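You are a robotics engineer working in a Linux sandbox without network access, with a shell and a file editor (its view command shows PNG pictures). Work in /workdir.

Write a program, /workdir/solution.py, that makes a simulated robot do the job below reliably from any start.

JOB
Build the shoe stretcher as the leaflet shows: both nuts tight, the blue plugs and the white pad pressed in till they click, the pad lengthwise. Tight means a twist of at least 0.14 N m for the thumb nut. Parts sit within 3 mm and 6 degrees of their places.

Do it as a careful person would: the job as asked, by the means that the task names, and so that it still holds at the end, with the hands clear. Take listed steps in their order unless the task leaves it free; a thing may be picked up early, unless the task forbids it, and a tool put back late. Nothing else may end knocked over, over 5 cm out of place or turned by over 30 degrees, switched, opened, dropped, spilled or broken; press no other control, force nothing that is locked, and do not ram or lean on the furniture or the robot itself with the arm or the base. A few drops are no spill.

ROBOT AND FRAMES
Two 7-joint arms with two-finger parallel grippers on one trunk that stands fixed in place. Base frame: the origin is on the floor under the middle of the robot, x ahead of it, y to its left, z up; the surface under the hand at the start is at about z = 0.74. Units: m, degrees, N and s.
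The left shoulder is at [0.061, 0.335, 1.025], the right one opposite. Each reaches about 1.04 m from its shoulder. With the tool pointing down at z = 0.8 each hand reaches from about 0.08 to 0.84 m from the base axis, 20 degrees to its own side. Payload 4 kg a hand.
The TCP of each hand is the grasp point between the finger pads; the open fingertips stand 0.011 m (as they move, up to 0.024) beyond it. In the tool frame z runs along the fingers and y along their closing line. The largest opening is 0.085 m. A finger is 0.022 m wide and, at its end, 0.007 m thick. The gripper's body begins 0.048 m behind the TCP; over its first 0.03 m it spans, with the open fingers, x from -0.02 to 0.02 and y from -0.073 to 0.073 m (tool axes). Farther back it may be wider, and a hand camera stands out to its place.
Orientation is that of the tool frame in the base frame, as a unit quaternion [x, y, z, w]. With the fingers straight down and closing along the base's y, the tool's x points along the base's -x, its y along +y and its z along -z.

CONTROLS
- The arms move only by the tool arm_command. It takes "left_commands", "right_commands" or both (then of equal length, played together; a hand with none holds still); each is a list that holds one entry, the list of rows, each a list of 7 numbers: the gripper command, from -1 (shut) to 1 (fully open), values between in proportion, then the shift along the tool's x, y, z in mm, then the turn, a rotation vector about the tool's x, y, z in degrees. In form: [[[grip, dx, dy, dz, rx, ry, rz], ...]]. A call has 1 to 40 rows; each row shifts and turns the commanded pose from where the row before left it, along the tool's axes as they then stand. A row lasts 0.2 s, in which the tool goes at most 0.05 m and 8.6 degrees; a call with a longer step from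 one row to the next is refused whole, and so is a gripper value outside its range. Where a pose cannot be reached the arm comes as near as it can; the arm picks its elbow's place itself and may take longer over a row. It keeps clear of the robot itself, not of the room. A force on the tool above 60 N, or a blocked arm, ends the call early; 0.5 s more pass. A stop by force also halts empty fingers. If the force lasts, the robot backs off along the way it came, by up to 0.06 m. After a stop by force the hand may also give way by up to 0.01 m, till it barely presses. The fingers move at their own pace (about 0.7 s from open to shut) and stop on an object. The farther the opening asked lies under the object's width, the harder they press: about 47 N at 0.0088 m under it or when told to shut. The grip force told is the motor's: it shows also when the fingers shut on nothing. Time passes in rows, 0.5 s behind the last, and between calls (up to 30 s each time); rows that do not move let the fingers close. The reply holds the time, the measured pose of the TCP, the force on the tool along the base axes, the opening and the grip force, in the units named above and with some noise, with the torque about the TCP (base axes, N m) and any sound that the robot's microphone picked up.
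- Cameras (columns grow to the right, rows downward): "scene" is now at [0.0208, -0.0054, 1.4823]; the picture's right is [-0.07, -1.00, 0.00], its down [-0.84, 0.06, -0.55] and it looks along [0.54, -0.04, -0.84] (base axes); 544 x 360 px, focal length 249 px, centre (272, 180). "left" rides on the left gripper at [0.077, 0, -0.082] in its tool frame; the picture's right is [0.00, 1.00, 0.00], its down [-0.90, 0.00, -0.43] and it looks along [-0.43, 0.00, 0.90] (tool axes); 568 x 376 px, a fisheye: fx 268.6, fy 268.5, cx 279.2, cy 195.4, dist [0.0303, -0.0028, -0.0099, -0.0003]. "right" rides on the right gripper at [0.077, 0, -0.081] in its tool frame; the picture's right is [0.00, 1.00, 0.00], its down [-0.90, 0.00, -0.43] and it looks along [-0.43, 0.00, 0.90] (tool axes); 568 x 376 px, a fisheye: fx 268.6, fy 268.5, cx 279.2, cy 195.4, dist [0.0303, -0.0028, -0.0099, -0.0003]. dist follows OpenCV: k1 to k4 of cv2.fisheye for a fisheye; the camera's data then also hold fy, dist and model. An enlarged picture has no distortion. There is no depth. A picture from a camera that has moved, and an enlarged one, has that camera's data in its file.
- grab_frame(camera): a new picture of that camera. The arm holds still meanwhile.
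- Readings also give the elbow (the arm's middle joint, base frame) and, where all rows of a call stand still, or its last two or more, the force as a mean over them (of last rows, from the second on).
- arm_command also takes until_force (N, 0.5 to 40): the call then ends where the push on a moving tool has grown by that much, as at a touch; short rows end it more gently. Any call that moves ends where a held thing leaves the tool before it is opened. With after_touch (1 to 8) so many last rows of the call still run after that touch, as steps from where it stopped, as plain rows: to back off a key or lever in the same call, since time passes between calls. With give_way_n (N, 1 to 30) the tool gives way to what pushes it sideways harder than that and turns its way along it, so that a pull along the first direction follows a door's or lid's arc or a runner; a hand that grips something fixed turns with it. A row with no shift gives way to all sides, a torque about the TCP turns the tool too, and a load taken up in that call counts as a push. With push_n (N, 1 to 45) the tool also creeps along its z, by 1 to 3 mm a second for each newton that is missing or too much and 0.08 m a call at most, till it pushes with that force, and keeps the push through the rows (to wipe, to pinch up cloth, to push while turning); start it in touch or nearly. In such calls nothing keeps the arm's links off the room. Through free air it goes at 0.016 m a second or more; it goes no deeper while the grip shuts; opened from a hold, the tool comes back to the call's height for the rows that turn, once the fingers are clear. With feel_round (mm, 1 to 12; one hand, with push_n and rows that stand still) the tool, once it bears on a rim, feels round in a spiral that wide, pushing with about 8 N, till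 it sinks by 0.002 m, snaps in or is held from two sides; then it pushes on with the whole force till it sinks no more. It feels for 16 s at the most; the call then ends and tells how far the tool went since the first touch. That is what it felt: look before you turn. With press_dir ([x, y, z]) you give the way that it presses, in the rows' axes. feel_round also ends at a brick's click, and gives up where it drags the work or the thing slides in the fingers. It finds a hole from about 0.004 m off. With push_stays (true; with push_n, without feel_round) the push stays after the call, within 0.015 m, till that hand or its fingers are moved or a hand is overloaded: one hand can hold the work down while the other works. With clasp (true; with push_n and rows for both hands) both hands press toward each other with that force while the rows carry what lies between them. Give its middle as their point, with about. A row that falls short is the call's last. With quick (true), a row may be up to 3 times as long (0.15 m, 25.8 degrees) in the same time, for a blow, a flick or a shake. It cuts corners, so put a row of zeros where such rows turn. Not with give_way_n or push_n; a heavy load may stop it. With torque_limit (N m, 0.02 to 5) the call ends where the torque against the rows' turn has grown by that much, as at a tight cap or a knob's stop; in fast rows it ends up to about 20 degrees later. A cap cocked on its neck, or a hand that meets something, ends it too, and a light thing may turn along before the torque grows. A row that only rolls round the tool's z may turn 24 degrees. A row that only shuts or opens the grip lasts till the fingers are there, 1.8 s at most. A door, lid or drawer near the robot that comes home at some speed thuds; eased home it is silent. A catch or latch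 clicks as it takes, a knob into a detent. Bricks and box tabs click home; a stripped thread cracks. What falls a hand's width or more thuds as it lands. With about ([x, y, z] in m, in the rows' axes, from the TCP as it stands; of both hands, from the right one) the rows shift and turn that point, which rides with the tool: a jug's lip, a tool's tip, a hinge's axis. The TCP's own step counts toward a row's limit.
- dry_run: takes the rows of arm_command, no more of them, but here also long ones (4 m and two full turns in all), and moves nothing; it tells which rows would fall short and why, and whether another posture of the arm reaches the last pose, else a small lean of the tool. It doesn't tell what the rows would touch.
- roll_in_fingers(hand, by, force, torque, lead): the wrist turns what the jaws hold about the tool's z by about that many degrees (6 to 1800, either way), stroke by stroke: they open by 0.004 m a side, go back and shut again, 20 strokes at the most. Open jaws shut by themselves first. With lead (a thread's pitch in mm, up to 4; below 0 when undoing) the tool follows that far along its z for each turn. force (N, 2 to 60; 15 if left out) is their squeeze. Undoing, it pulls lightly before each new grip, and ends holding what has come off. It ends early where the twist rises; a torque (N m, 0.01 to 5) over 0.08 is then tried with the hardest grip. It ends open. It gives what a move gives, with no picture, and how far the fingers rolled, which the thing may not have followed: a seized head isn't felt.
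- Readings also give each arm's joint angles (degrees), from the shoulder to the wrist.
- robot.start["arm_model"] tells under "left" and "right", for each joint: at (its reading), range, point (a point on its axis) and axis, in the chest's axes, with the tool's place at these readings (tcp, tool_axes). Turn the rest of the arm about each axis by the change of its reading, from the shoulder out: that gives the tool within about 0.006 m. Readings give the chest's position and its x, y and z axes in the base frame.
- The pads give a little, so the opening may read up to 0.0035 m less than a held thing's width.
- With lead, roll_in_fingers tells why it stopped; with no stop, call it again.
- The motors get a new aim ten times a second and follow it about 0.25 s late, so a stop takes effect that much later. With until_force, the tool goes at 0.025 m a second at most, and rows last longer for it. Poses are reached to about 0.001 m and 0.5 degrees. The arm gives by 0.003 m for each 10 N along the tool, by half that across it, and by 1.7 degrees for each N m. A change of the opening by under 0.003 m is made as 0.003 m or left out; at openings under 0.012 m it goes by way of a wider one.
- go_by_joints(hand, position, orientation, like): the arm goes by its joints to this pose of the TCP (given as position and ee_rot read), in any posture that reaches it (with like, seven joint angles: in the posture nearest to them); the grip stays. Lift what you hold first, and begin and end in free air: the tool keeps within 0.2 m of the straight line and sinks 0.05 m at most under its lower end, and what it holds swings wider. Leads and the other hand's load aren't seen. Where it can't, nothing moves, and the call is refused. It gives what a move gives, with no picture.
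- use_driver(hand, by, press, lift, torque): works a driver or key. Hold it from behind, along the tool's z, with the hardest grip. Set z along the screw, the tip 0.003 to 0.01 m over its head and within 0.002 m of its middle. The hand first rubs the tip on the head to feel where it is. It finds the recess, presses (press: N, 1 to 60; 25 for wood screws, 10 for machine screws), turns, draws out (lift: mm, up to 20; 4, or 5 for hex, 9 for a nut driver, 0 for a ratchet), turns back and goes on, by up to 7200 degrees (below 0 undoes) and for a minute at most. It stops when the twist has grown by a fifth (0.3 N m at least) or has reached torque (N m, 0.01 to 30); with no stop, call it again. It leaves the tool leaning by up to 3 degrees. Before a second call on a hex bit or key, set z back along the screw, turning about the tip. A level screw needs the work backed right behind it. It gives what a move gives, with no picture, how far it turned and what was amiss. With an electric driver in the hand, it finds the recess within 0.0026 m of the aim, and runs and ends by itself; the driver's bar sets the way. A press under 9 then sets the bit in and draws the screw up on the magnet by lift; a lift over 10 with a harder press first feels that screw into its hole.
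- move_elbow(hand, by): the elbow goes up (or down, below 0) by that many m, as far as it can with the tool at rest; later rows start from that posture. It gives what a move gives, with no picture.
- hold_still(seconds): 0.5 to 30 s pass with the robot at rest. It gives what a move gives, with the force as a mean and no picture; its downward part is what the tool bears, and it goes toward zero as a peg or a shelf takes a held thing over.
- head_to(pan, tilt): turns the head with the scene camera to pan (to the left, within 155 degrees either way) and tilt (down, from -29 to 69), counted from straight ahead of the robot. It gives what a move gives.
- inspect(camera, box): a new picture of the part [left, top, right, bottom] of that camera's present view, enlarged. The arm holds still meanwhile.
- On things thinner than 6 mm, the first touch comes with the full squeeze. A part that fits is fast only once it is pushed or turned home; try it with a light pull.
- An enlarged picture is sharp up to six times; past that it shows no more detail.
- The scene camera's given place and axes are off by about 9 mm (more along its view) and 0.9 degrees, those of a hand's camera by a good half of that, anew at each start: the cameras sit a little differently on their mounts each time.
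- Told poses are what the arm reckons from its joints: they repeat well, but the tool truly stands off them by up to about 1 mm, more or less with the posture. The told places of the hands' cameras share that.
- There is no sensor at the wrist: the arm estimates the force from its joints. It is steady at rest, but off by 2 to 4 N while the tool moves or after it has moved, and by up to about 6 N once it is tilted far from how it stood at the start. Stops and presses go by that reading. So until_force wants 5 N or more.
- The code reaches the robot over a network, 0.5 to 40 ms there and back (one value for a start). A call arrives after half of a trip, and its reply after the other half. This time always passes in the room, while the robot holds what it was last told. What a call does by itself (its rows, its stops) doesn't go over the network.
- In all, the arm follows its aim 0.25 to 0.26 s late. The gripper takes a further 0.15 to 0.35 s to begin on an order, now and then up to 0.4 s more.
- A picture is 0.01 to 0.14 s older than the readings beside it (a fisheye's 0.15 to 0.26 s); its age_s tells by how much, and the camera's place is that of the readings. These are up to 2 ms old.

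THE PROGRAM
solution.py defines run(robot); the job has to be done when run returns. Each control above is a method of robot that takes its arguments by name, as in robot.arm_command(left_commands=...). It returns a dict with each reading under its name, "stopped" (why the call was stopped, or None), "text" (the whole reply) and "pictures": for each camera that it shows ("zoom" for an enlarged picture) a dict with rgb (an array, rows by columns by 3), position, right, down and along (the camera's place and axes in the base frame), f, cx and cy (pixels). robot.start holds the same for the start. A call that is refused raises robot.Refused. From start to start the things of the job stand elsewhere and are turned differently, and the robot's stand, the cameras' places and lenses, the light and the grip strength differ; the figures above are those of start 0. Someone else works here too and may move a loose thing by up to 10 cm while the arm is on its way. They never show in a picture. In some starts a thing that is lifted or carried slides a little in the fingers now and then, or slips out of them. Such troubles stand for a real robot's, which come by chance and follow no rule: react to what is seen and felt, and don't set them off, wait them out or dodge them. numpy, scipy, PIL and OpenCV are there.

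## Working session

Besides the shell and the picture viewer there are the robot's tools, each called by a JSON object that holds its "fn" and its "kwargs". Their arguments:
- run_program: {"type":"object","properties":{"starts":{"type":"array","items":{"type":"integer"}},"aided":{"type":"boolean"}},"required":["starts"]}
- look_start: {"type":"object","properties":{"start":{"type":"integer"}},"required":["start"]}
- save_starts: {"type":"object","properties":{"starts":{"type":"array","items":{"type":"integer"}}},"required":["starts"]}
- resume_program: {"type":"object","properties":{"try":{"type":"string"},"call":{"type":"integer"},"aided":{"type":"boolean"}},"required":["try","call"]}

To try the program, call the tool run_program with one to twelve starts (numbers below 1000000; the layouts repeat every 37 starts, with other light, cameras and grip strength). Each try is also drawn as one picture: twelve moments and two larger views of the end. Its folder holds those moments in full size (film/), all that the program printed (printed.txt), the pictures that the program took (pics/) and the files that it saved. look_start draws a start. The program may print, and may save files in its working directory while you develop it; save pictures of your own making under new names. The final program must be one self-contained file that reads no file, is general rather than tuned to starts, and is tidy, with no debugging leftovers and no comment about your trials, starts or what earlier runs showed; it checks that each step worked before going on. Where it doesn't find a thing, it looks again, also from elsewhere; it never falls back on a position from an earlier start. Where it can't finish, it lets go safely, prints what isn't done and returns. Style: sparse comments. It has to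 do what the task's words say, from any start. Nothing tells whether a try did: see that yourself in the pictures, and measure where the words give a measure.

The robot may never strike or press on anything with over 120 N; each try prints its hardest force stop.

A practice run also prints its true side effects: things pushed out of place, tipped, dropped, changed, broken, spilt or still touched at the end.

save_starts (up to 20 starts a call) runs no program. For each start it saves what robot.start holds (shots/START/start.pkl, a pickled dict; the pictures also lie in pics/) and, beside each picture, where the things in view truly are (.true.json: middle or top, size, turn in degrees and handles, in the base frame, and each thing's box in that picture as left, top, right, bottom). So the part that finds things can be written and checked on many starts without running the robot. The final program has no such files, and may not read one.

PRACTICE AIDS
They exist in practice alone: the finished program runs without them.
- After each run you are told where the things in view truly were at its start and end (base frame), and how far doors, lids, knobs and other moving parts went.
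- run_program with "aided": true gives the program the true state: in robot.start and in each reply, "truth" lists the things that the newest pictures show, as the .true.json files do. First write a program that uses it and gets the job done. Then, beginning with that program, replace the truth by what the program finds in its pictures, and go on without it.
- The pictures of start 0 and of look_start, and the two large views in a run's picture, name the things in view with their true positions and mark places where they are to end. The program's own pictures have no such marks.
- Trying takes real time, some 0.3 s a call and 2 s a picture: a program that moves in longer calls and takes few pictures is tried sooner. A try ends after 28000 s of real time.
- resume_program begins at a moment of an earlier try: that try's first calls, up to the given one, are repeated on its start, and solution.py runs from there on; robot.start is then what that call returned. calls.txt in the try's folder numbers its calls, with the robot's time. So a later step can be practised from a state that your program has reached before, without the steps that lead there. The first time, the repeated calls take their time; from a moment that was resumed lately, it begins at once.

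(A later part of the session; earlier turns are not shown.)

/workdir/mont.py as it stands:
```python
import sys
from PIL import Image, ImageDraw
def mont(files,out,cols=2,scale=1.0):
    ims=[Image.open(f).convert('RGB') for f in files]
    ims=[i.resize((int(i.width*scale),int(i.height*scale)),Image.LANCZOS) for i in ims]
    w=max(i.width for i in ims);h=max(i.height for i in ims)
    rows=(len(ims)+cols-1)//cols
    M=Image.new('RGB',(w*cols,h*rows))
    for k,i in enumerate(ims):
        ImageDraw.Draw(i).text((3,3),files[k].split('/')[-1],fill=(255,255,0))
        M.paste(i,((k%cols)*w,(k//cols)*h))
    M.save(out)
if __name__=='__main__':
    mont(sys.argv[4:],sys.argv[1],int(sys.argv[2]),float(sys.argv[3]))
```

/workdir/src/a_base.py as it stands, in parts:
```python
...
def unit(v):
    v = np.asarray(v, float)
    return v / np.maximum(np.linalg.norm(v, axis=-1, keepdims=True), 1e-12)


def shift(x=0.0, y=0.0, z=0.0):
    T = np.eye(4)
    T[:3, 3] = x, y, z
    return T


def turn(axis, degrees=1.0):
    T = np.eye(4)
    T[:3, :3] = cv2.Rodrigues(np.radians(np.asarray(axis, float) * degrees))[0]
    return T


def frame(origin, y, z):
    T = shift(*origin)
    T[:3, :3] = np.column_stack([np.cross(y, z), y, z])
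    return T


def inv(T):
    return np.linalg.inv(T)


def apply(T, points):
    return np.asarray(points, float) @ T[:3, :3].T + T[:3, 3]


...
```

{"fn": "run_program", "kwargs": {"starts": [0], "aided": true}}

```text
start 0: the program ran to its end; ended at 50 s after 45 calls; force stops 0; side effects: none; picture: runs/006_start0/film.png
truly, at the start (base frame, m): stretcher bar middle [0.427, 0.01, 0.771], turned -33.0 degrees; stretcher spindle middle [0.616, 0.0, 0.76], turned -90.0 degrees; left toe half middle [0.661, -0.275, 0.757], turned -86.0 degrees; right toe half middle [0.499, -0.352, 0.757], turned -93.0 degrees; heel block middle [0.822, 0.349, 0.763], turned 174.0 degrees; link plate middle [0.769, 0.158, 0.742], turned 4.0 degrees; spacer ring middle [0.72, 0.289, 0.744], turned -63.0 degrees; spacer ring middle [0.406, 0.332, 0.744], turned -111.0 degrees; thumb nut middle [0.402, 0.406, 0.746], turned 115.0 degrees; thumb nut middle [0.56, 0.142, 0.746], turned 176.0 degrees; pressure plug middle [0.777, -0.454, 0.748], turned -48.0 degrees; pressure plug middle [0.572, -0.223, 0.748], turned -42.0 degrees; pressure plug middle [0.565, -0.364, 0.748], turned -120.0 degrees; instep pad middle [0.761, -0.145, 0.752], turned -87.0 degrees
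truly, at the end (base frame, m): stretcher bar middle [0.427, 0.01, 0.771], turned -33.0 degrees; stretcher spindle middle [0.616, 0.0, 0.76], turned -90.0 degrees; left toe half middle [0.661, -0.275, 0.757], turned -86.0 degrees; right toe half middle [0.499, -0.352, 0.757], turned -93.0 degrees; heel block middle [0.822, 0.349, 0.763], turned 174.0 degrees; link plate middle [0.769, 0.158, 0.742], turned 4.0 degrees; spacer ring middle [0.72, 0.289, 0.744], turned -63.0 degrees; spacer ring middle [0.406, 0.332, 0.744], turned -111.0 degrees; thumb nut middle [0.402, 0.406, 0.746], turned 115.0 degrees; thumb nut middle [0.56, 0.142, 0.746], turned 176.0 degrees; pressure plug middle [0.777, -0.454, 0.748], turned -48.0 degrees; pressure plug middle [0.572, -0.223, 0.748], turned -42.0 degrees; pressure plug middle [0.565, -0.364, 0.748], turned -120.0 degrees; instep pad middle [0.761, -0.145, 0.752], turned -87.0 degrees
move left 2.6 err [-0.7  0.5  0.7] [ 0.11 -0.11  0.11] dq [-104.   -3. -142.   -1.   40.   -2.  316.] None [1.0, -1.8, 0.9]
jump right 10.4 err [ 0.   0.5 -0.2] [-0.11 -0.23  0.23] dq [ 0.  1.  1. -1. -0.  0.  0.] None [-0.1, -0.1, -0.1]
grip 1 0.0853 0.1
grip -0.3 0.03 0.0
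grip 1 0.0848 0.1
move right 16.5 err [ 0.4  -0.9   0.59] [ 0.34  0.34 -0.23] dq [ 2. -0.  4. -0. -3. -1.  4.] None [-1.5, -0.8, 0.5]
move right 18.5 err [-0.25  0.3  -0.98] [-0.23 -0.    0.34] dq [11. -2. 16. -0. -7. -1.  6.] None [0.3, 0.3, -1.1]
move right 20.9 err [ 0.14 -0.28 -0.14] [ 0.07 -0.02 -0.11] dq [-5.  2. -7. -1.  5. -1. -4.] None [2.1, 1.3, 1.2]
move right 23.7 err [ 0.04 -0.52  0.56] [0.04 0.11 0.02] dq [12. -1. 18.  0. -9. -5.  9.] None [-1.3, -2.4, -0.3]
skip toe
move right 26.1 err [0.06 0.6  0.39] [-0.32  0.29 -0.4 ] dq [ 2. -0.  5.  0. -3. -1.  2.] None [-1.3, 0.4, -0.3]
move right 29.5 err [-0.5  -0.02  0.69] [ 0.21 -0.14 -0.  ] dq [-5.  2. -7. -1.  5.  1. -4.] None [-0.3, 1.1, 0.6]
move right 32.5 err [ 0.6  -0.32  0.09] [ 0.1  -0.06  0.  ] dq [-15.   6. -24.  -1.  19.   5. -17.] None [0.0, 0.5, 0.5]
move right 35.1 err [-0.71  0.23 -0.29] [-0.04 -0.23 -0.19] dq [-10.   8. -19.  -1.  15.   6. -12.] None [-0.4, -1.7, -0.5]
move right 39.2 err [-0.15 -0.35  0.62] [ 0.  0. -0.] dq [ -7.   2. -10.  -1.   6.   1.  -5.] None [0.0, 0.1, 0.6]
move right 42.8 err [-0.29  0.01 -0.41] [ 0.05 -0.36  0.15] dq [ 8. -0. 11. -1. -8. -0.  8.] None [0.2, -0.8, 1.2]
move right 46.0 err [ 0.1   0.6  -0.21] [ 0.08  0.08 -0.16] dq [ 21.  -1.  30.   0. -21.  -1.  20.] None [-0.1, -1.4, 0.5]
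move right 49.2 err [ 0.02 -0.   -0.01] [ 0.14 -0.08  0.57] dq [ 12.   1.  19.   1. -14.   2.  12.] None [-0.4, -0.2, 1.3]
```

```bash
cd /workdir; d=$(ls -d runs/* | tail -1); python3 mont.py v/a.png 6 0.5 $d/pics/*zoom.png
```

```text
(no output)
```

View /workdir/v/a.png

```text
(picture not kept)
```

```bash
cd /workdir; cat > quiet.py <<'EOF'
import builtins as _b
def print(*a, **k):
    with open('out.txt', 'a') as f:
        _b.print(*a, file=f)
EOF
cat quiet.py >> solution.py; sed -i 's/pointing_down(\[560,-300,900\],0)/pointing_down([540,-330,870],0)/' solution.py
```

```text
(no output)
```

{"fn": "run_program", "kwargs": {"starts": [3,8,9,10,12,14], "aided": true}}

```text
start 3: the program ran to its end; ended at 54 s after 48 calls; force stops 0; side effects: none; picture: runs/007_start3/film.png
truly, at the start (base frame, m): stretcher bar middle [0.4, -0.025, 0.771], turned -66.0 degrees; stretcher spindle middle [0.616, 0.051, 0.76], turned -90.0 degrees; left toe half middle [0.612, -0.243, 0.757], turned -77.0 degrees; right toe half middle [0.53, -0.232, 0.757], turned -92.0 degrees; heel block middle [0.543, 0.404, 0.763], turned 25.0 degrees; link plate middle [0.628, 0.331, 0.742], turned -1.0 degrees; spacer ring middle [0.54, 0.158, 0.744], turned 122.0 degrees; spacer ring middle [0.551, 0.259, 0.744], turned 33.0 degrees; thumb nut middle [0.755, 0.39, 0.746], turned -64.0 degrees; thumb nut middle [0.716, 0.113, 0.746], turned 28.0 degrees; pressure plug middle [0.473, -0.235, 0.748], turned 97.0 degrees; pressure plug middle [0.777, -0.229, 0.748], turned -120.0 degrees; instep pad middle [0.621, -0.535, 0.752], turned 105.0 degrees
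truly, at the end (base frame, m): stretcher bar middle [0.4, -0.025, 0.771], turned -66.0 degrees; stretcher spindle middle [0.616, 0.051, 0.76], turned -90.0 degrees; left toe half middle [0.612, -0.243, 0.757], turned -77.0 degrees; right toe half middle [0.53, -0.232, 0.757], turned -92.0 degrees; heel block middle [0.543, 0.404, 0.763], turned 25.0 degrees; link plate middle [0.628, 0.331, 0.742], turned -1.0 degrees; spacer ring middle [0.54, 0.158, 0.744], turned 122.0 degrees; spacer ring middle [0.551, 0.259, 0.744], turned 33.0 degrees; thumb nut middle [0.716, 0.113, 0.746], turned 28.0 degrees; pressure plug middle [0.756, -0.133, 0.748], turned -20.0 degrees; pressure plug middle [0.473, -0.235, 0.748], turned 97.0 degrees; pressure plug middle [0.777, -0.229, 0.748], turned -120.0 degrees; instep pad middle [0.621, -0.535, 0.752], turned 105.0 degrees; leaflet middle [0.94, 0.022, 0.873], turned -89.0 degrees

start 8: the program ran to its end; ended at 56 s after 48 calls; force stops 0; side effects: none; picture: runs/007_start8/film.png
truly, at the start (base frame, m): stretcher bar middle [0.387, -0.013, 0.771], turned 119.0 degrees; stretcher spindle middle [0.616, 0.0, 0.76], turned -90.0 degrees; left toe half middle [0.779, -0.286, 0.757], turned -92.0 degrees; right toe half middle [0.534, -0.201, 0.757], turned -97.0 degrees; heel block middle [0.709, 0.436, 0.763], turned -164.0 degrees; link plate middle [0.565, 0.232, 0.742], turned 13.0 degrees; spacer ring middle [0.544, 0.323, 0.744], turned -93.0 degrees; spacer ring middle [0.661, 0.149, 0.744], turned -94.0 degrees; thumb nut middle [0.53, 0.081, 0.746], turned 18.0 degrees; thumb nut middle [0.542, 0.124, 0.746], turned -16.0 degrees; pressure plug middle [0.456, -0.301, 0.748],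 turned -152.0 degrees; pressure plug middle [0.712, -0.368, 0.748], turned 166.0 degrees; pressure plug middle [0.478, -0.563, 0.748], turned 166.0 degrees; instep pad middle [0.898, -0.328, 0.752], turned 107.0 degrees; leaflet middle [0.896, 0.063, 0.873], turned -108.0 degrees
truly, at the end (base frame, m): stretcher bar middle [0.387, -0.013, 0.771], turned 119.0 degrees; stretcher spindle middle [0.616, 0.0, 0.76], turned -90.0 degrees; left toe half middle [0.779, -0.286, 0.757], turned -92.0 degrees; right toe half middle [0.534, -0.201, 0.757], turned -97.0 degrees; heel block middle [0.709, 0.436, 0.763], turned -164.0 degrees; link plate middle [0.565, 0.232, 0.742], turned 13.0 degrees; spacer ring middle [0.544, 0.323, 0.744], turned -93.0 degrees; spacer ring middle [0.661, 0.149, 0.744], turned -94.0 degrees; thumb nut middle [0.53, 0.081, 0.746], turned 18.0 degrees; thumb nut middle [0.542, 0.124, 0.746], turned -16.0 degrees; pressure plug middle [0.456, -0.301, 0.748], turned -152.0 degrees; pressure plug middle [0.712, -0.368, 0.748], turned 166.0 degrees; instep pad middle [0.898, -0.328, 0.752], turned 107.0 degrees; leaflet middle [0.896, 0.063, 0.873], turned -108.0 degrees

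start 9: the program ran to its end; ended at 64 s after 52 calls; force stops 0; side effects: none; picture: runs/007_start9/film.png
truly, at the start (base frame, m): stretcher bar middle [0.478, -0.129, 0.771], turned 110.0 degrees; stretcher spindle middle [0.616, -0.05, 0.76], turned -90.0 degrees; left toe half middle [0.718, -0.263, 0.757], turned -93.0 degrees; right toe half middle [0.599, -0.391, 0.757], turned -92.0 degrees; heel block middle [0.62, 0.177, 0.763], turned -178.0 degrees; link plate middle [0.735, 0.134, 0.742], turned -31.0 degrees; spacer ring middle [0.487, 0.089, 0.744], turned -157.0 degrees; spacer ring middle [0.684, 0.087, 0.744], turned -50.0 degrees; thumb nut middle [0.531, 0.155, 0.746], turned 148.0 degrees; thumb nut middle [0.765, 0.265, 0.746], turned 113.0 degrees; pressure plug middle [0.521, -0.314, 0.748], turned -140.0 degrees; pressure plug middle [0.675, -0.603, 0.748], turned -179.0 degrees; pressure plug middle [0.507, -0.405, 0.748], turned -117.0 degrees; instep pad middle [0.417, -0.356, 0.752], turned -105.0 degrees
truly, at the end (base frame, m): stretcher bar middle [0.478, -0.129, 0.771], turned 110.0 degrees; stretcher spindle middle [0.616, -0.05, 0.76], turned -90.0 degrees; left toe half middle [0.718, -0.263, 0.757], turned -93.0 degrees; right toe half middle [0.599, -0.391, 0.757], turned -92.0 degrees; heel block middle [0.62, 0.177, 0.763], turned -178.0 degrees; link plate middle [0.735, 0.134, 0.742], turned -31.0 degrees; spacer ring middle [0.487, 0.089, 0.744], turned -157.0 degrees; spacer ring middle [0.684, 0.087, 0.744], turned -50.0 degrees; thumb nut middle [0.531, 0.155, 0.746], turned 148.0 degrees; thumb nut middle [0.765, 0.265, 0.746], turned 113.0 degrees; pressure plug middle [0.521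, -0.314, 0.748], turned -140.0 degrees; pressure plug middle [0.675, -0.603, 0.748], turned -179.0 degrees; pressure plug middle [0.507, -0.405, 0.748], turned -117.0 degrees; instep pad middle [0.417, -0.356, 0.752], turned -105.0 degrees

start 10: the program ran to its end; ended at 55 s after 48 calls; force stops 0; side effects: none; picture: runs/007_start10/film.png
truly, at the start (base frame, m): stretcher bar middle [0.606, 0.125, 0.771], turned -90.0 degrees; stretcher spindle middle [0.716, 0.05, 0.76], turned -90.0 degrees; left toe half middle [0.69, -0.299, 0.757], turned -110.0 degrees; right toe half middle [0.594, -0.266, 0.757], turned -93.0 degrees; heel block middle [0.881, 0.276, 0.763], turned -114.0 degrees; link plate middle [0.67, 0.163, 0.742], turned 1.0 degrees; spacer ring middle [0.709, 0.381, 0.744], turned 8.0 degrees; spacer ring middle [0.538, 0.409, 0.744], turned 169.0 degrees; thumb nut middle [0.612, 0.327, 0.746], turned 125.0 degrees; thumb nut middle [0.677, 0.468, 0.746], turned -99.0 degrees; pressure plug middle [0.658, -0.458, 0.748], turned -9.0 degrees; pressure plug middle [0.856, -0.245, 0.748], turned 167.0 degrees; pressure plug middle [0.806, -0.243, 0.748], turned 18.0 degrees; instep pad middle [0.619, -0.038, 0.752], turned -162.0 degrees
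truly, at the end (base frame, m): stretcher bar middle [0.606, 0.125, 0.771], turned -90.0 degrees; stretcher spindle middle [0.716, 0.05, 0.76], turned -90.0 degrees; left toe half middle [0.69, -0.299, 0.757], turned -110.0 degrees; right toe half middle [0.594, -0.266, 0.757], turned -93.0 degrees; heel block middle [0.881, 0.276, 0.763], turned -114.0 degrees; link plate middle [0.67, 0.163, 0.742], turned 1.0 degrees; spacer ring middle [0.709, 0.381, 0.744], turned 8.0 degrees; spacer ring middle [0.538, 0.409, 0.744], turned 169.0 degrees; thumb nut middle [0.612, 0.327, 0.746], turned 125.0 degrees; thumb nut middle [0.677, 0.468, 0.746], turned -99.0 degrees; pressure plug middle [0.658, -0.458, 0.748], turned -9.0 degrees; pressure plug middle [0.856, -0.245, 0.748], turned 167.0 degrees; pressure plug middle [0.806, -0.243, 0.748], turned 18.0 degrees; instep pad middle [0.619, -0.038, 0.752], turned -162.0 degrees

start 12: the program ran to its end; ended at 55 s after 48 calls; force stops 0; side effects: none; picture: runs/007_start12/film.png
truly, at the start (base frame, m): stretcher bar middle [0.532, -0.018, 0.771], turned -93.0 degrees; stretcher spindle middle [0.616, 0.0, 0.76], turned -90.0 degrees; left toe half middle [0.633, -0.356, 0.757], turned -86.0 degrees; right toe half middle [0.531, -0.277, 0.757], turned -66.0 degrees; heel block middle [0.71, -0.137, 0.763], turned 77.0 degrees; link plate middle [0.761, 0.157, 0.742], turned 3.0 degrees; spacer ring middle [0.454, 0.16, 0.744], turned 89.0 degrees; spacer ring middle [0.356, 0.009, 0.744], turned 41.0 degrees; thumb nut middle [0.714, 0.137, 0.746], turned -137.0 degrees; thumb nut middle [0.646, 0.438, 0.746], turned 65.0 degrees; pressure plug middle [0.443, -0.441, 0.748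], turned -152.0 degrees; pressure plug middle [0.732, -0.327, 0.748], turned -83.0 degrees; pressure plug middle [0.69, -0.224, 0.748], turned 2.0 degrees; instep pad middle [0.399, -0.371, 0.752], turned -29.0 degrees
truly, at the end (base frame, m): stretcher bar middle [0.532, -0.018, 0.771], turned -93.0 degrees; stretcher spindle middle [0.616, 0.0, 0.76], turned -90.0 degrees; left toe half middle [0.633, -0.356, 0.757], turned -86.0 degrees; right toe half middle [0.531, -0.277, 0.757], turned -66.0 degrees; heel block middle [0.71, -0.137, 0.763], turned 77.0 degrees; link plate middle [0.761, 0.157, 0.742], turned 3.0 degrees; spacer ring middle [0.454, 0.16, 0.744], turned 89.0 degrees; spacer ring middle [0.356, 0.009, 0.744], turned 41.0 degrees; thumb nut middle [0.714, 0.137, 0.746], turned -137.0 degrees; thumb nut middle [0.646, 0.438, 0.746], turned 65.0 degrees; pressure plug middle [0.443, -0.441, 0.748], turned -152.0 degrees; pressure plug middle [0.732, -0.327, 0.748], turned -83.0 degrees; pressure plug middle [0.69, -0.224, 0.748], turned 2.0 degrees; instep pad middle [0.399, -0.371, 0.752], turned -29.0 degrees

start 14: the program ran to its end; ended at 53 s after 48 calls; force stops 0; side effects: none; picture: runs/007_start14/film.png
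truly, at the start (base frame, m): stretcher bar middle [0.785, -0.004, 0.771], turned -99.0 degrees; stretcher spindle middle [0.616, -0.05, 0.76], turned -90.0 degrees; left toe half middle [0.736, -0.288, 0.757], turned -71.0 degrees; right toe half middle [0.59, -0.363, 0.757], turned -79.0 degrees; heel block middle [0.448, 0.301, 0.763], turned 149.0 degrees; link plate middle [0.577, 0.185, 0.742], turned -14.0 degrees; spacer ring middle [0.551, -0.049, 0.744], turned 116.0 degrees; spacer ring middle [0.523, 0.291, 0.744], turned 80.0 degrees; thumb nut middle [0.701, 0.127, 0.746], turned 77.0 degrees; thumb nut middle [0.677, 0.319, 0.746], turned 170.0 degrees; pressure plug middle [0.444, -0.399, 0.748], turned 174.0 degrees; pressure plug middle [0.704, -0.597, 0.748], turned 14.0 degrees; pressure plug middle [0.56, -0.208, 0.748], turned 178.0 degrees; instep pad middle [0.764, -0.617, 0.752], turned -60.0 degrees
truly, at the end (base frame, m): stretcher bar middle [0.785, -0.004, 0.771], turned -99.0 degrees; stretcher spindle middle [0.616, -0.05, 0.76], turned -90.0 degrees; left toe half middle [0.736, -0.288, 0.757], turned -71.0 degrees; right toe half middle [0.59, -0.363, 0.757], turned -79.0 degrees; heel block middle [0.448, 0.301, 0.763], turned 149.0 degrees; link plate middle [0.577, 0.185, 0.742], turned -14.0 degrees; spacer ring middle [0.551, -0.049, 0.744], turned 116.0 degrees; spacer ring middle [0.523, 0.291, 0.744], turned 80.0 degrees; thumb nut middle [0.701, 0.127, 0.746], turned 77.0 degrees; thumb nut middle [0.677, 0.319, 0.746], turned 170.0 degrees; pressure plug middle [0.444, -0.399, 0.748], turned 174.0 degrees; pressure plug middle [0.704, -0.597, 0.748], turned 14.0 degrees; pressure plug middle [0.56, -0.208, 0.748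], turned 178.0 degrees; instep pad middle [0.764, -0.617, 0.752], turned -60.0 degrees
```

```bash
cd /workdir; mkdir -p dev; cat > dev/ba.py <<'EOF'
exec(open('src/a_base.py').read())
import pickle,glob
from scipy.optimize import least_squares
np.set_printoptions(precision=2,suppress=True,linewidth=200)
AX=frame([0,0,0],unit([-0.9028,0,-0.43]),unit([-0.43,0,0.9028]))
def told(p):
    T=shift(*p['position']*1000); T[:3,:3]=Rotation.from_matrix(np.column_stack([p['right'],p['down'],p['along']])).as_matrix(); return T
def mount_told(st,h):
    C=told(st['pictures'][h]); T=C@inv(AX); T[:3,3]=np.array(st[h+'_position'])*1000
    return inv(T)@C
def proj(p,C,P):
    c=apply(inv(C),P); return c[...,:2]/c[...,2:]*p['f']+[p['cx']-0.5,p['cy']-0.5]
def se3(v): return shift(*v[:3])@turn(v[3:6])
def rings(p):
    im=p['rgb'].astype(np.float32); g=im[...,0]
    wood=(im[...,0]>1.3*im[...,2])&(g>0.6*cv2.morphologyEx(g,cv2.MORPH_CLOSE,np.ones((31,31))))
    holes=ndimage.binary_fill_holes(wood)&~wood
    holes=ndimage.binary_fill_holes(holes)
    L,n=ndimage.label(holes); out=[]
    for i in range(1,n+1):
        m=L==i
        if m.sum()<120 or m.sum()>3000: continue
        c=max(cv2.findContours(m.astype(np.uint8),cv2.RETR_EXTERNAL,cv2.CHAIN_APPROX_NONE)[0],key=len)[:,0].astype(np.float32)
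        e=cv2.fitEllipse(c); ctr=np.array(e[0])
        if abs(np.pi/4*(e[1][0]+1)*(e[1][1]+1)/m.sum()-1)>0.08: continue
        nrm=unit(c-ctr); s=np.arange(-1,3.1,0.1); P=c[:,None]+nrm[:,None]*s[None,:,None]
        v=ndimage.map_coordinates(g,[P[...,1],P[...,0]],order=3); k=np.gradient(v,axis=1).argmax(1)
        e=cv2.fitEllipse(P[np.arange(len(c)),k].astype(np.float32)); out.append((*e[0],max(e[1])))
    return np.array(out)
if __name__=='__main__':
  res={}
  for f in ['runs/006_start0/log.pkl']+sorted(glob.glob('runs/007_*/log.pkl')):
    tr,st,log=pickle.load(open(f,'rb')); M=mount_told(st,'right'); t=tr['right toe half']
    T=shift(*np.array(t['centre'])*1000)@turn(Z,t['yaw']); P0=apply(T,[[-67,5,17],[-2,3,17],[43,8,17]])
    obs=[]
    for tag,h,pose,w,p in log:
        if tag!='toe': continue
        r=rings(p); u=proj(p,told(p),P0)
        if len(r)<2: continue
        for k in range(3):
            d=np.linalg.norm(r[:,:2]-u[k],axis=1)
            if d.min()<60: obs.append((p,k,r[d.argmin()]))
    def fun(x):
        return np.concatenate([(proj(p,told(p)@se3(x),x[6+3*k:9+3*k])-u[:2])/p['f']*200 for p,k,u in obs])
    s=least_squares(fun,np.r_[np.zeros(6),P0.ravel()],loss='soft_l1',f_scale=0.3)
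    P=s.x[6:].reshape(3,3); Mt=M@se3(s.x)
    dia=[np.median([u[2]/p['f']*apply(inv(told(p)@se3(s.x)),P[k])[2] for p,j,u in obs if j==k]) for k in range(3)]
    print(f[5:16],len(obs),'rms',round(s.fun.std(),3),'corr',s.x[:6],'mount',Mt[:3,3],'local',apply(inv(T),P).ravel(),np.array(dia))
    res[f]=(Mt,P)
  pickle.dump(res,open('dev/ba.pkl','wb'))
EOF
python3 dev/ba.py
```

```text
006_start0/ 36 rms 0.1 corr [ 0.31  3.82 -4.06 -0.15  0.05  0.23] mount [ 75.2    1.05 -86.8 ] local [-66.55   3.76  17.16  -2.58   0.67  17.25  41.47   6.62  17.22] [ 7.26 12.83 13.23]
007_start10 39 rms 0.11 corr [ 3.14  0.43 -5.78  0.7  -0.45  0.09] mount [ 79.33   3.09 -86.96] local [-65.51   3.98  17.7   -1.56   0.39  17.82  42.53   6.    17.86] [ 7.01 12.66 13.  ]
007_start12 39 rms 0.109 corr [-0.61 -5.06  9.25 -0.4  -0.36 -0.07] mount [ 78.31  -0.43 -70.94] local [-66.04   3.83  17.34  -2.28   0.25  17.33  41.7    5.85  17.31] [ 6.99 12.73 13.22]
007_start14 39 rms 0.135 corr [-2.9  -3.32 -2.23  0.15 -0.01 -0.24] mount [ 81.    -3.2  -82.14] local [-65.36   2.83  17.42  -1.3    0.75  17.39  42.71   7.41  17.31] [ 7.21 12.92 13.33]
007_start3/ 39 rms 0.114 corr [-0.96  2.52  6.55  0.31 -0.21 -0.31] mount [ 72.2   -1.51 -76.89] local [-65.82   3.14  17.09  -1.69   0.12  17.27  42.43   6.13  17.3 ] [ 7.26 12.87 13.26]
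007_start8/ 39 rms 0.163 corr [-5.84  2.22 -6.42 -0.23 -0.03  0.42] mount [ 77.21  -5.91 -88.3 ] local [-67.12   3.53  17.75  -2.84   0.11  17.82  41.46   5.87  17.75] [ 7.26 12.95 13.25]
007_start9/ 39 rms 0.201 corr [  1.3    0.73 -16.66   0.38  -0.07  -0.31] mount [ 82.14   1.33 -93.51] local [-66.21   3.33  16.63  -2.1    0.52  16.61  42.04   6.68  16.59] [ 7.18 12.87 13.16]
```

```bash
cd /workdir; cat > dev/fing.py <<'EOF'
import sys; sys.path.insert(0,'dev')
from ba import *
res=pickle.load(open('dev/ba.pkl','rb'))
def tip(w): return 11+np.sqrt(57.49**2-(w/2-5.7)**2)-44
# x, y outward from pad face, z from tip; outward dir
SEG=[((-6,0,0),(6,0,0),(0,-1,1)),((-11,0,-6),(-11,0,-35),(-1,-1,0)),((10,1.5,-1),(10,6,-1),(1,0,1)),
     ((11,7.5,-5),(11,7.5,-10),(1,1,0)),((-11,0.8,-37.5),(-11,4.5,-37.5),(-1,0,-1)),((7.5,13.3,-25),(7.5,13.3,-34),(1,1,0)),((11,7.5,-14),(11,7.5,-36),(-1,-1,0)),((11,2,-37.5),(11,7,-37.5),(0,0,1))]
def pts(k,s,w,d=np.zeros(3)):
    a,b,o=map(np.array,SEG[k]); P=a+np.linspace(0,1,12)[:,None]*(b-a)+d+[0,w/2,tip(w)]
    return P*[1,s,1],unit(b-a)*[1,s,1],unit(o)*[1,s,1]
obs=[];ims=[]
for f,(Mt,_) in res.items():
    tr,st,log=pickle.load(open(f,'rb'))
    for tag,h,pose,w,p in log[:3]:
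        w=w*1000; w=85.2 if w>80 else w
        im=p['rgb'].copy(); g=np.sqrt(cv2.GaussianBlur(im.astype(np.float32).mean(2),(0,0),1))
        for k in range(len(SEG)):
            for s in (1,-1):
                P,D,O=pts(k,s,w); u=proj(p,Mt,P)
                if (u<8).any() or (u>560).any(): continue
                t=unit(proj(p,Mt,P+D*.1)-u); n=t[:,::-1]*[1,-1]; n*=np.sign(((proj(p,Mt,P+O*.1)-u)*n).sum(1))[:,None]
                r=np.arange(-14,14.1,0.1); Q=u[:,None]+n[:,None]*r[:,None]
                v=ndimage.map_coordinates(g**2,[Q[...,1],Q[...,0]],order=3); gr=np.gradient(v,axis=1); e=Q[np.arange(12),gr.argmax(1)]
                obs.append((f,p,w,k,s,e,n))
                for a in u: cv2.circle(im,tuple(a.round().astype(int)),1,(255,0,0),-1)
                for a in e: cv2.circle(im,tuple(a.round().astype(int)),1,(0,255,0),-1)
        ims.append(im)
cv2.imwrite('v/a.png',np.hstack(ims[3:6])[...,::-1])
pickle.dump(obs,open('dev/fobs.pkl','wb'))
for k in range(len(SEG)):
    for big in (1,0):
        print(k,big,np.array([[np.median(((e-proj(p,res[f][0],pts(k,s,w)[0]))*n).sum(1))/p['f']*100 for f,p,w,j,s,e,n in obs if j==k and (w>80)==big and s==ss] for ss in (1,-1)],dtype=object).astype(float).ravel() if 1 else '')
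print([round(o[2],1) for o in obs if o[3]==0 and o[4]==1])
EOF
python3 dev/fing.py 2>&1 | tail -22
```

```text
0 1 [-0.23  0.1   0.11 -0.05  0.44  0.11 -0.53  0.33 -0.    0.52  0.07 -0.8  -1.01  0.24]
0 0 [-0.22  0.04 -0.19 -0.06  0.51  0.39 -0.41  0.26 -0.07  0.2   0.02 -0.68 -0.68  0.28]
1 1 [-0.15 -0.1   1.03 -0.94  0.03 -0.36 -0.94  0.47]
1 0 [-0.19 -0.   -0.48 -0.28  0.59  0.8  -0.65  0.16 -0.22 -0.    0.06 -0.79 -0.84  0.41]
2 1 [-0.55 -0.15  0.27  0.13 -0.61 -0.35  0.09 -0.14  0.01  0.36 -0.55 -0.57 -0.9  -0.63]
2 0 [-0.33 -0.04  0.38 -0.01 -0.41 -1.13 -0.05 -0.21 -0.    0.34 -0.25 -0.41 -0.87 -0.31]
3 1 [-0.53 -0.55 -0.1  -0.17 -1.17  0.29  0.19 -0.76 -0.31 -0.53 -0.72  0.04  0.03 -0.92]
3 0 [-0.48 -0.67 -0.29 -0.54 -1.31 -1.34 -0.21 -0.96 -0.51 -0.75 -0.62 -0.03 -0.1  -0.88]
4 1 [-0.07 -0.58  0.2  -0.46 -0.55 -1.07  0.85  0.08]
4 0 [-0.18 -0.1  -0.53  0.12  0.44 -0.25 -0.35 -0.61 -0.31  0.08  0.9  -0.5 ]
TypeError: float() argument must be a string or a real number, not 'list'

The above exception was the direct cause of the following exception:

Traceback (most recent call last):
  File "/workdir/dev/fing.py", line 32, in <module>
    print(k,big,np.array([[np.median(((e-proj(p,res[f][0],pts(k,s,w)[0]))*n).sum(1))/p['f']*100 for f,p,w,j,s,e,n in obs if j==k and (w>80)==big and s==ss] for ss in (1,-1)],dtype=object).astype(float).ravel() if 1 else '')
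                ~~~~~~~~~~~~~~~~~~~~~~~~~~~~~~~~~~~~~~~~~~~~~~~~~~~~~~~~~~~~~~~~~~~~~~~~~~~~~~~~~~~~~~~~~~~~~~~~~~~~~~~~~~~~~~~~~~~~~~~~~~~~~~~~~~~~~~~~~~~~~~~~~~~~~~~~~~~~~~~~~~~~~~~~~~~~~~~~~~^^^^^^^
ValueError: setting an array element with a sequence.
```

View /workdir/v/a.png

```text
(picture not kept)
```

```bash
cd /workdir; python3 - <<'EOF'
s=open('dev/fing.py').read()
s=s[:s.index("for k in range(len(SEG)):\n    for big")]
s=s.replace("((-11,0.8,-37.5),(-11,4.5,-37.5)","((-11,0.5,-37.2),(-11,2.8,-37.2)").replace("(11,7.5,-5),(11,7.5,-10)","(11,7,-5),(11,7,-10)").replace("(11,7.5,-14),(11,7.5,-36)","(11,7,-14),(11,7,-35)").replace("(11,2,-37.5),(11,7,-37.5)","(11,2,-37),(11,6,-37)")
s+='''
F=list(res); K=len(SEG)
def fun(x,pri=1,detail=False):
    d=x[:3*K].reshape(K,3); m=x[3*K:3*K+6*len(F)].reshape(-1,6); ex=x[-3:]
    r=[]
    for f,p,w,k,s,e,n in obs:
        dd=d[k]+([0,ex[0],ex[1]] if w<80 else 0)
        r.append(((e-proj(p,se3(m[F.index(f)])@res[f][0],pts(k,s,w,dd)[0]))*n).sum(1)/p['f']*100/0.05)
    if detail: return r
    r=np.concatenate(r); r=np.sign(r)*np.sqrt(np.log1p(r*r))/2
    return np.r_[r,d.ravel()/0.4,(m/[.5,.5,.5,.1,.1,.1]).ravel()*0.3,(m.mean(0)/[.2,.2,.2,.02,.02,.02]),ex]
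s=least_squares(fun,np.zeros(3*K+6*len(F)+3),max_nfev=40)
d=s.x[:3*K].reshape(K,3)
for k in range(K):
    r=fun(s.x,detail=True)
    print(np.array(SEG[k][0])+d[k],np.array(SEG[k][1])+d[k],np.median(np.abs(np.concatenate([a for a,o in zip(r,obs) if o[3]==k]))).round(2)*0.05)
print(s.x[3*K:-3].reshape(-1,6),s.x[-3:])
'''
open('dev/fing.py','w').write(s)
EOF
time python3 dev/fing.py
```

```text
[-6.01  0.19  0.34] [5.99 0.19 0.34] 0.0125
[-10.93   0.19  -6.1 ] [-10.93   0.19 -35.1 ] 0.0125
[10.09  1.47 -1.65] [10.09  5.97 -1.65] 0.011000000000000001
[11.13  6.78 -5.05] [ 11.13   6.78 -10.05] 0.010000000000000002
[-11.18   0.54 -37.09] [-11.18   2.84 -37.09] 0.018
[  7.16  13.76 -24.95] [  7.16  13.76 -33.95] 0.010000000000000002
[ 11.14   6.8  -13.97] [ 11.14   6.8  -34.97] 0.009500000000000001
[ 10.92   1.93 -37.1 ] [ 10.92   5.93 -37.1 ] 0.008
[[ 0.33 -0.26 -0.27  0.12 -0.02 -0.26]
 [-0.07  0.09 -0.29 -0.01 -0.02 -0.14]
 [-0.36 -0.32 -0.66 -0.13  0.08 -0.15]
 [-0.07 -0.1  -0.06 -0.05  0.02  0.55]
 [ 0.11  0.75  0.37  0.06 -0.17  0.01]
 [ 0.53  0.86  1.18  0.21  0.06 -0.4 ]
 [-0.17 -0.55  0.32 -0.12  0.04  0.58]] [-0.08  0.09  0.  ]
real	0m16.836s
user	0m18.661s
sys	0m0.228s
```

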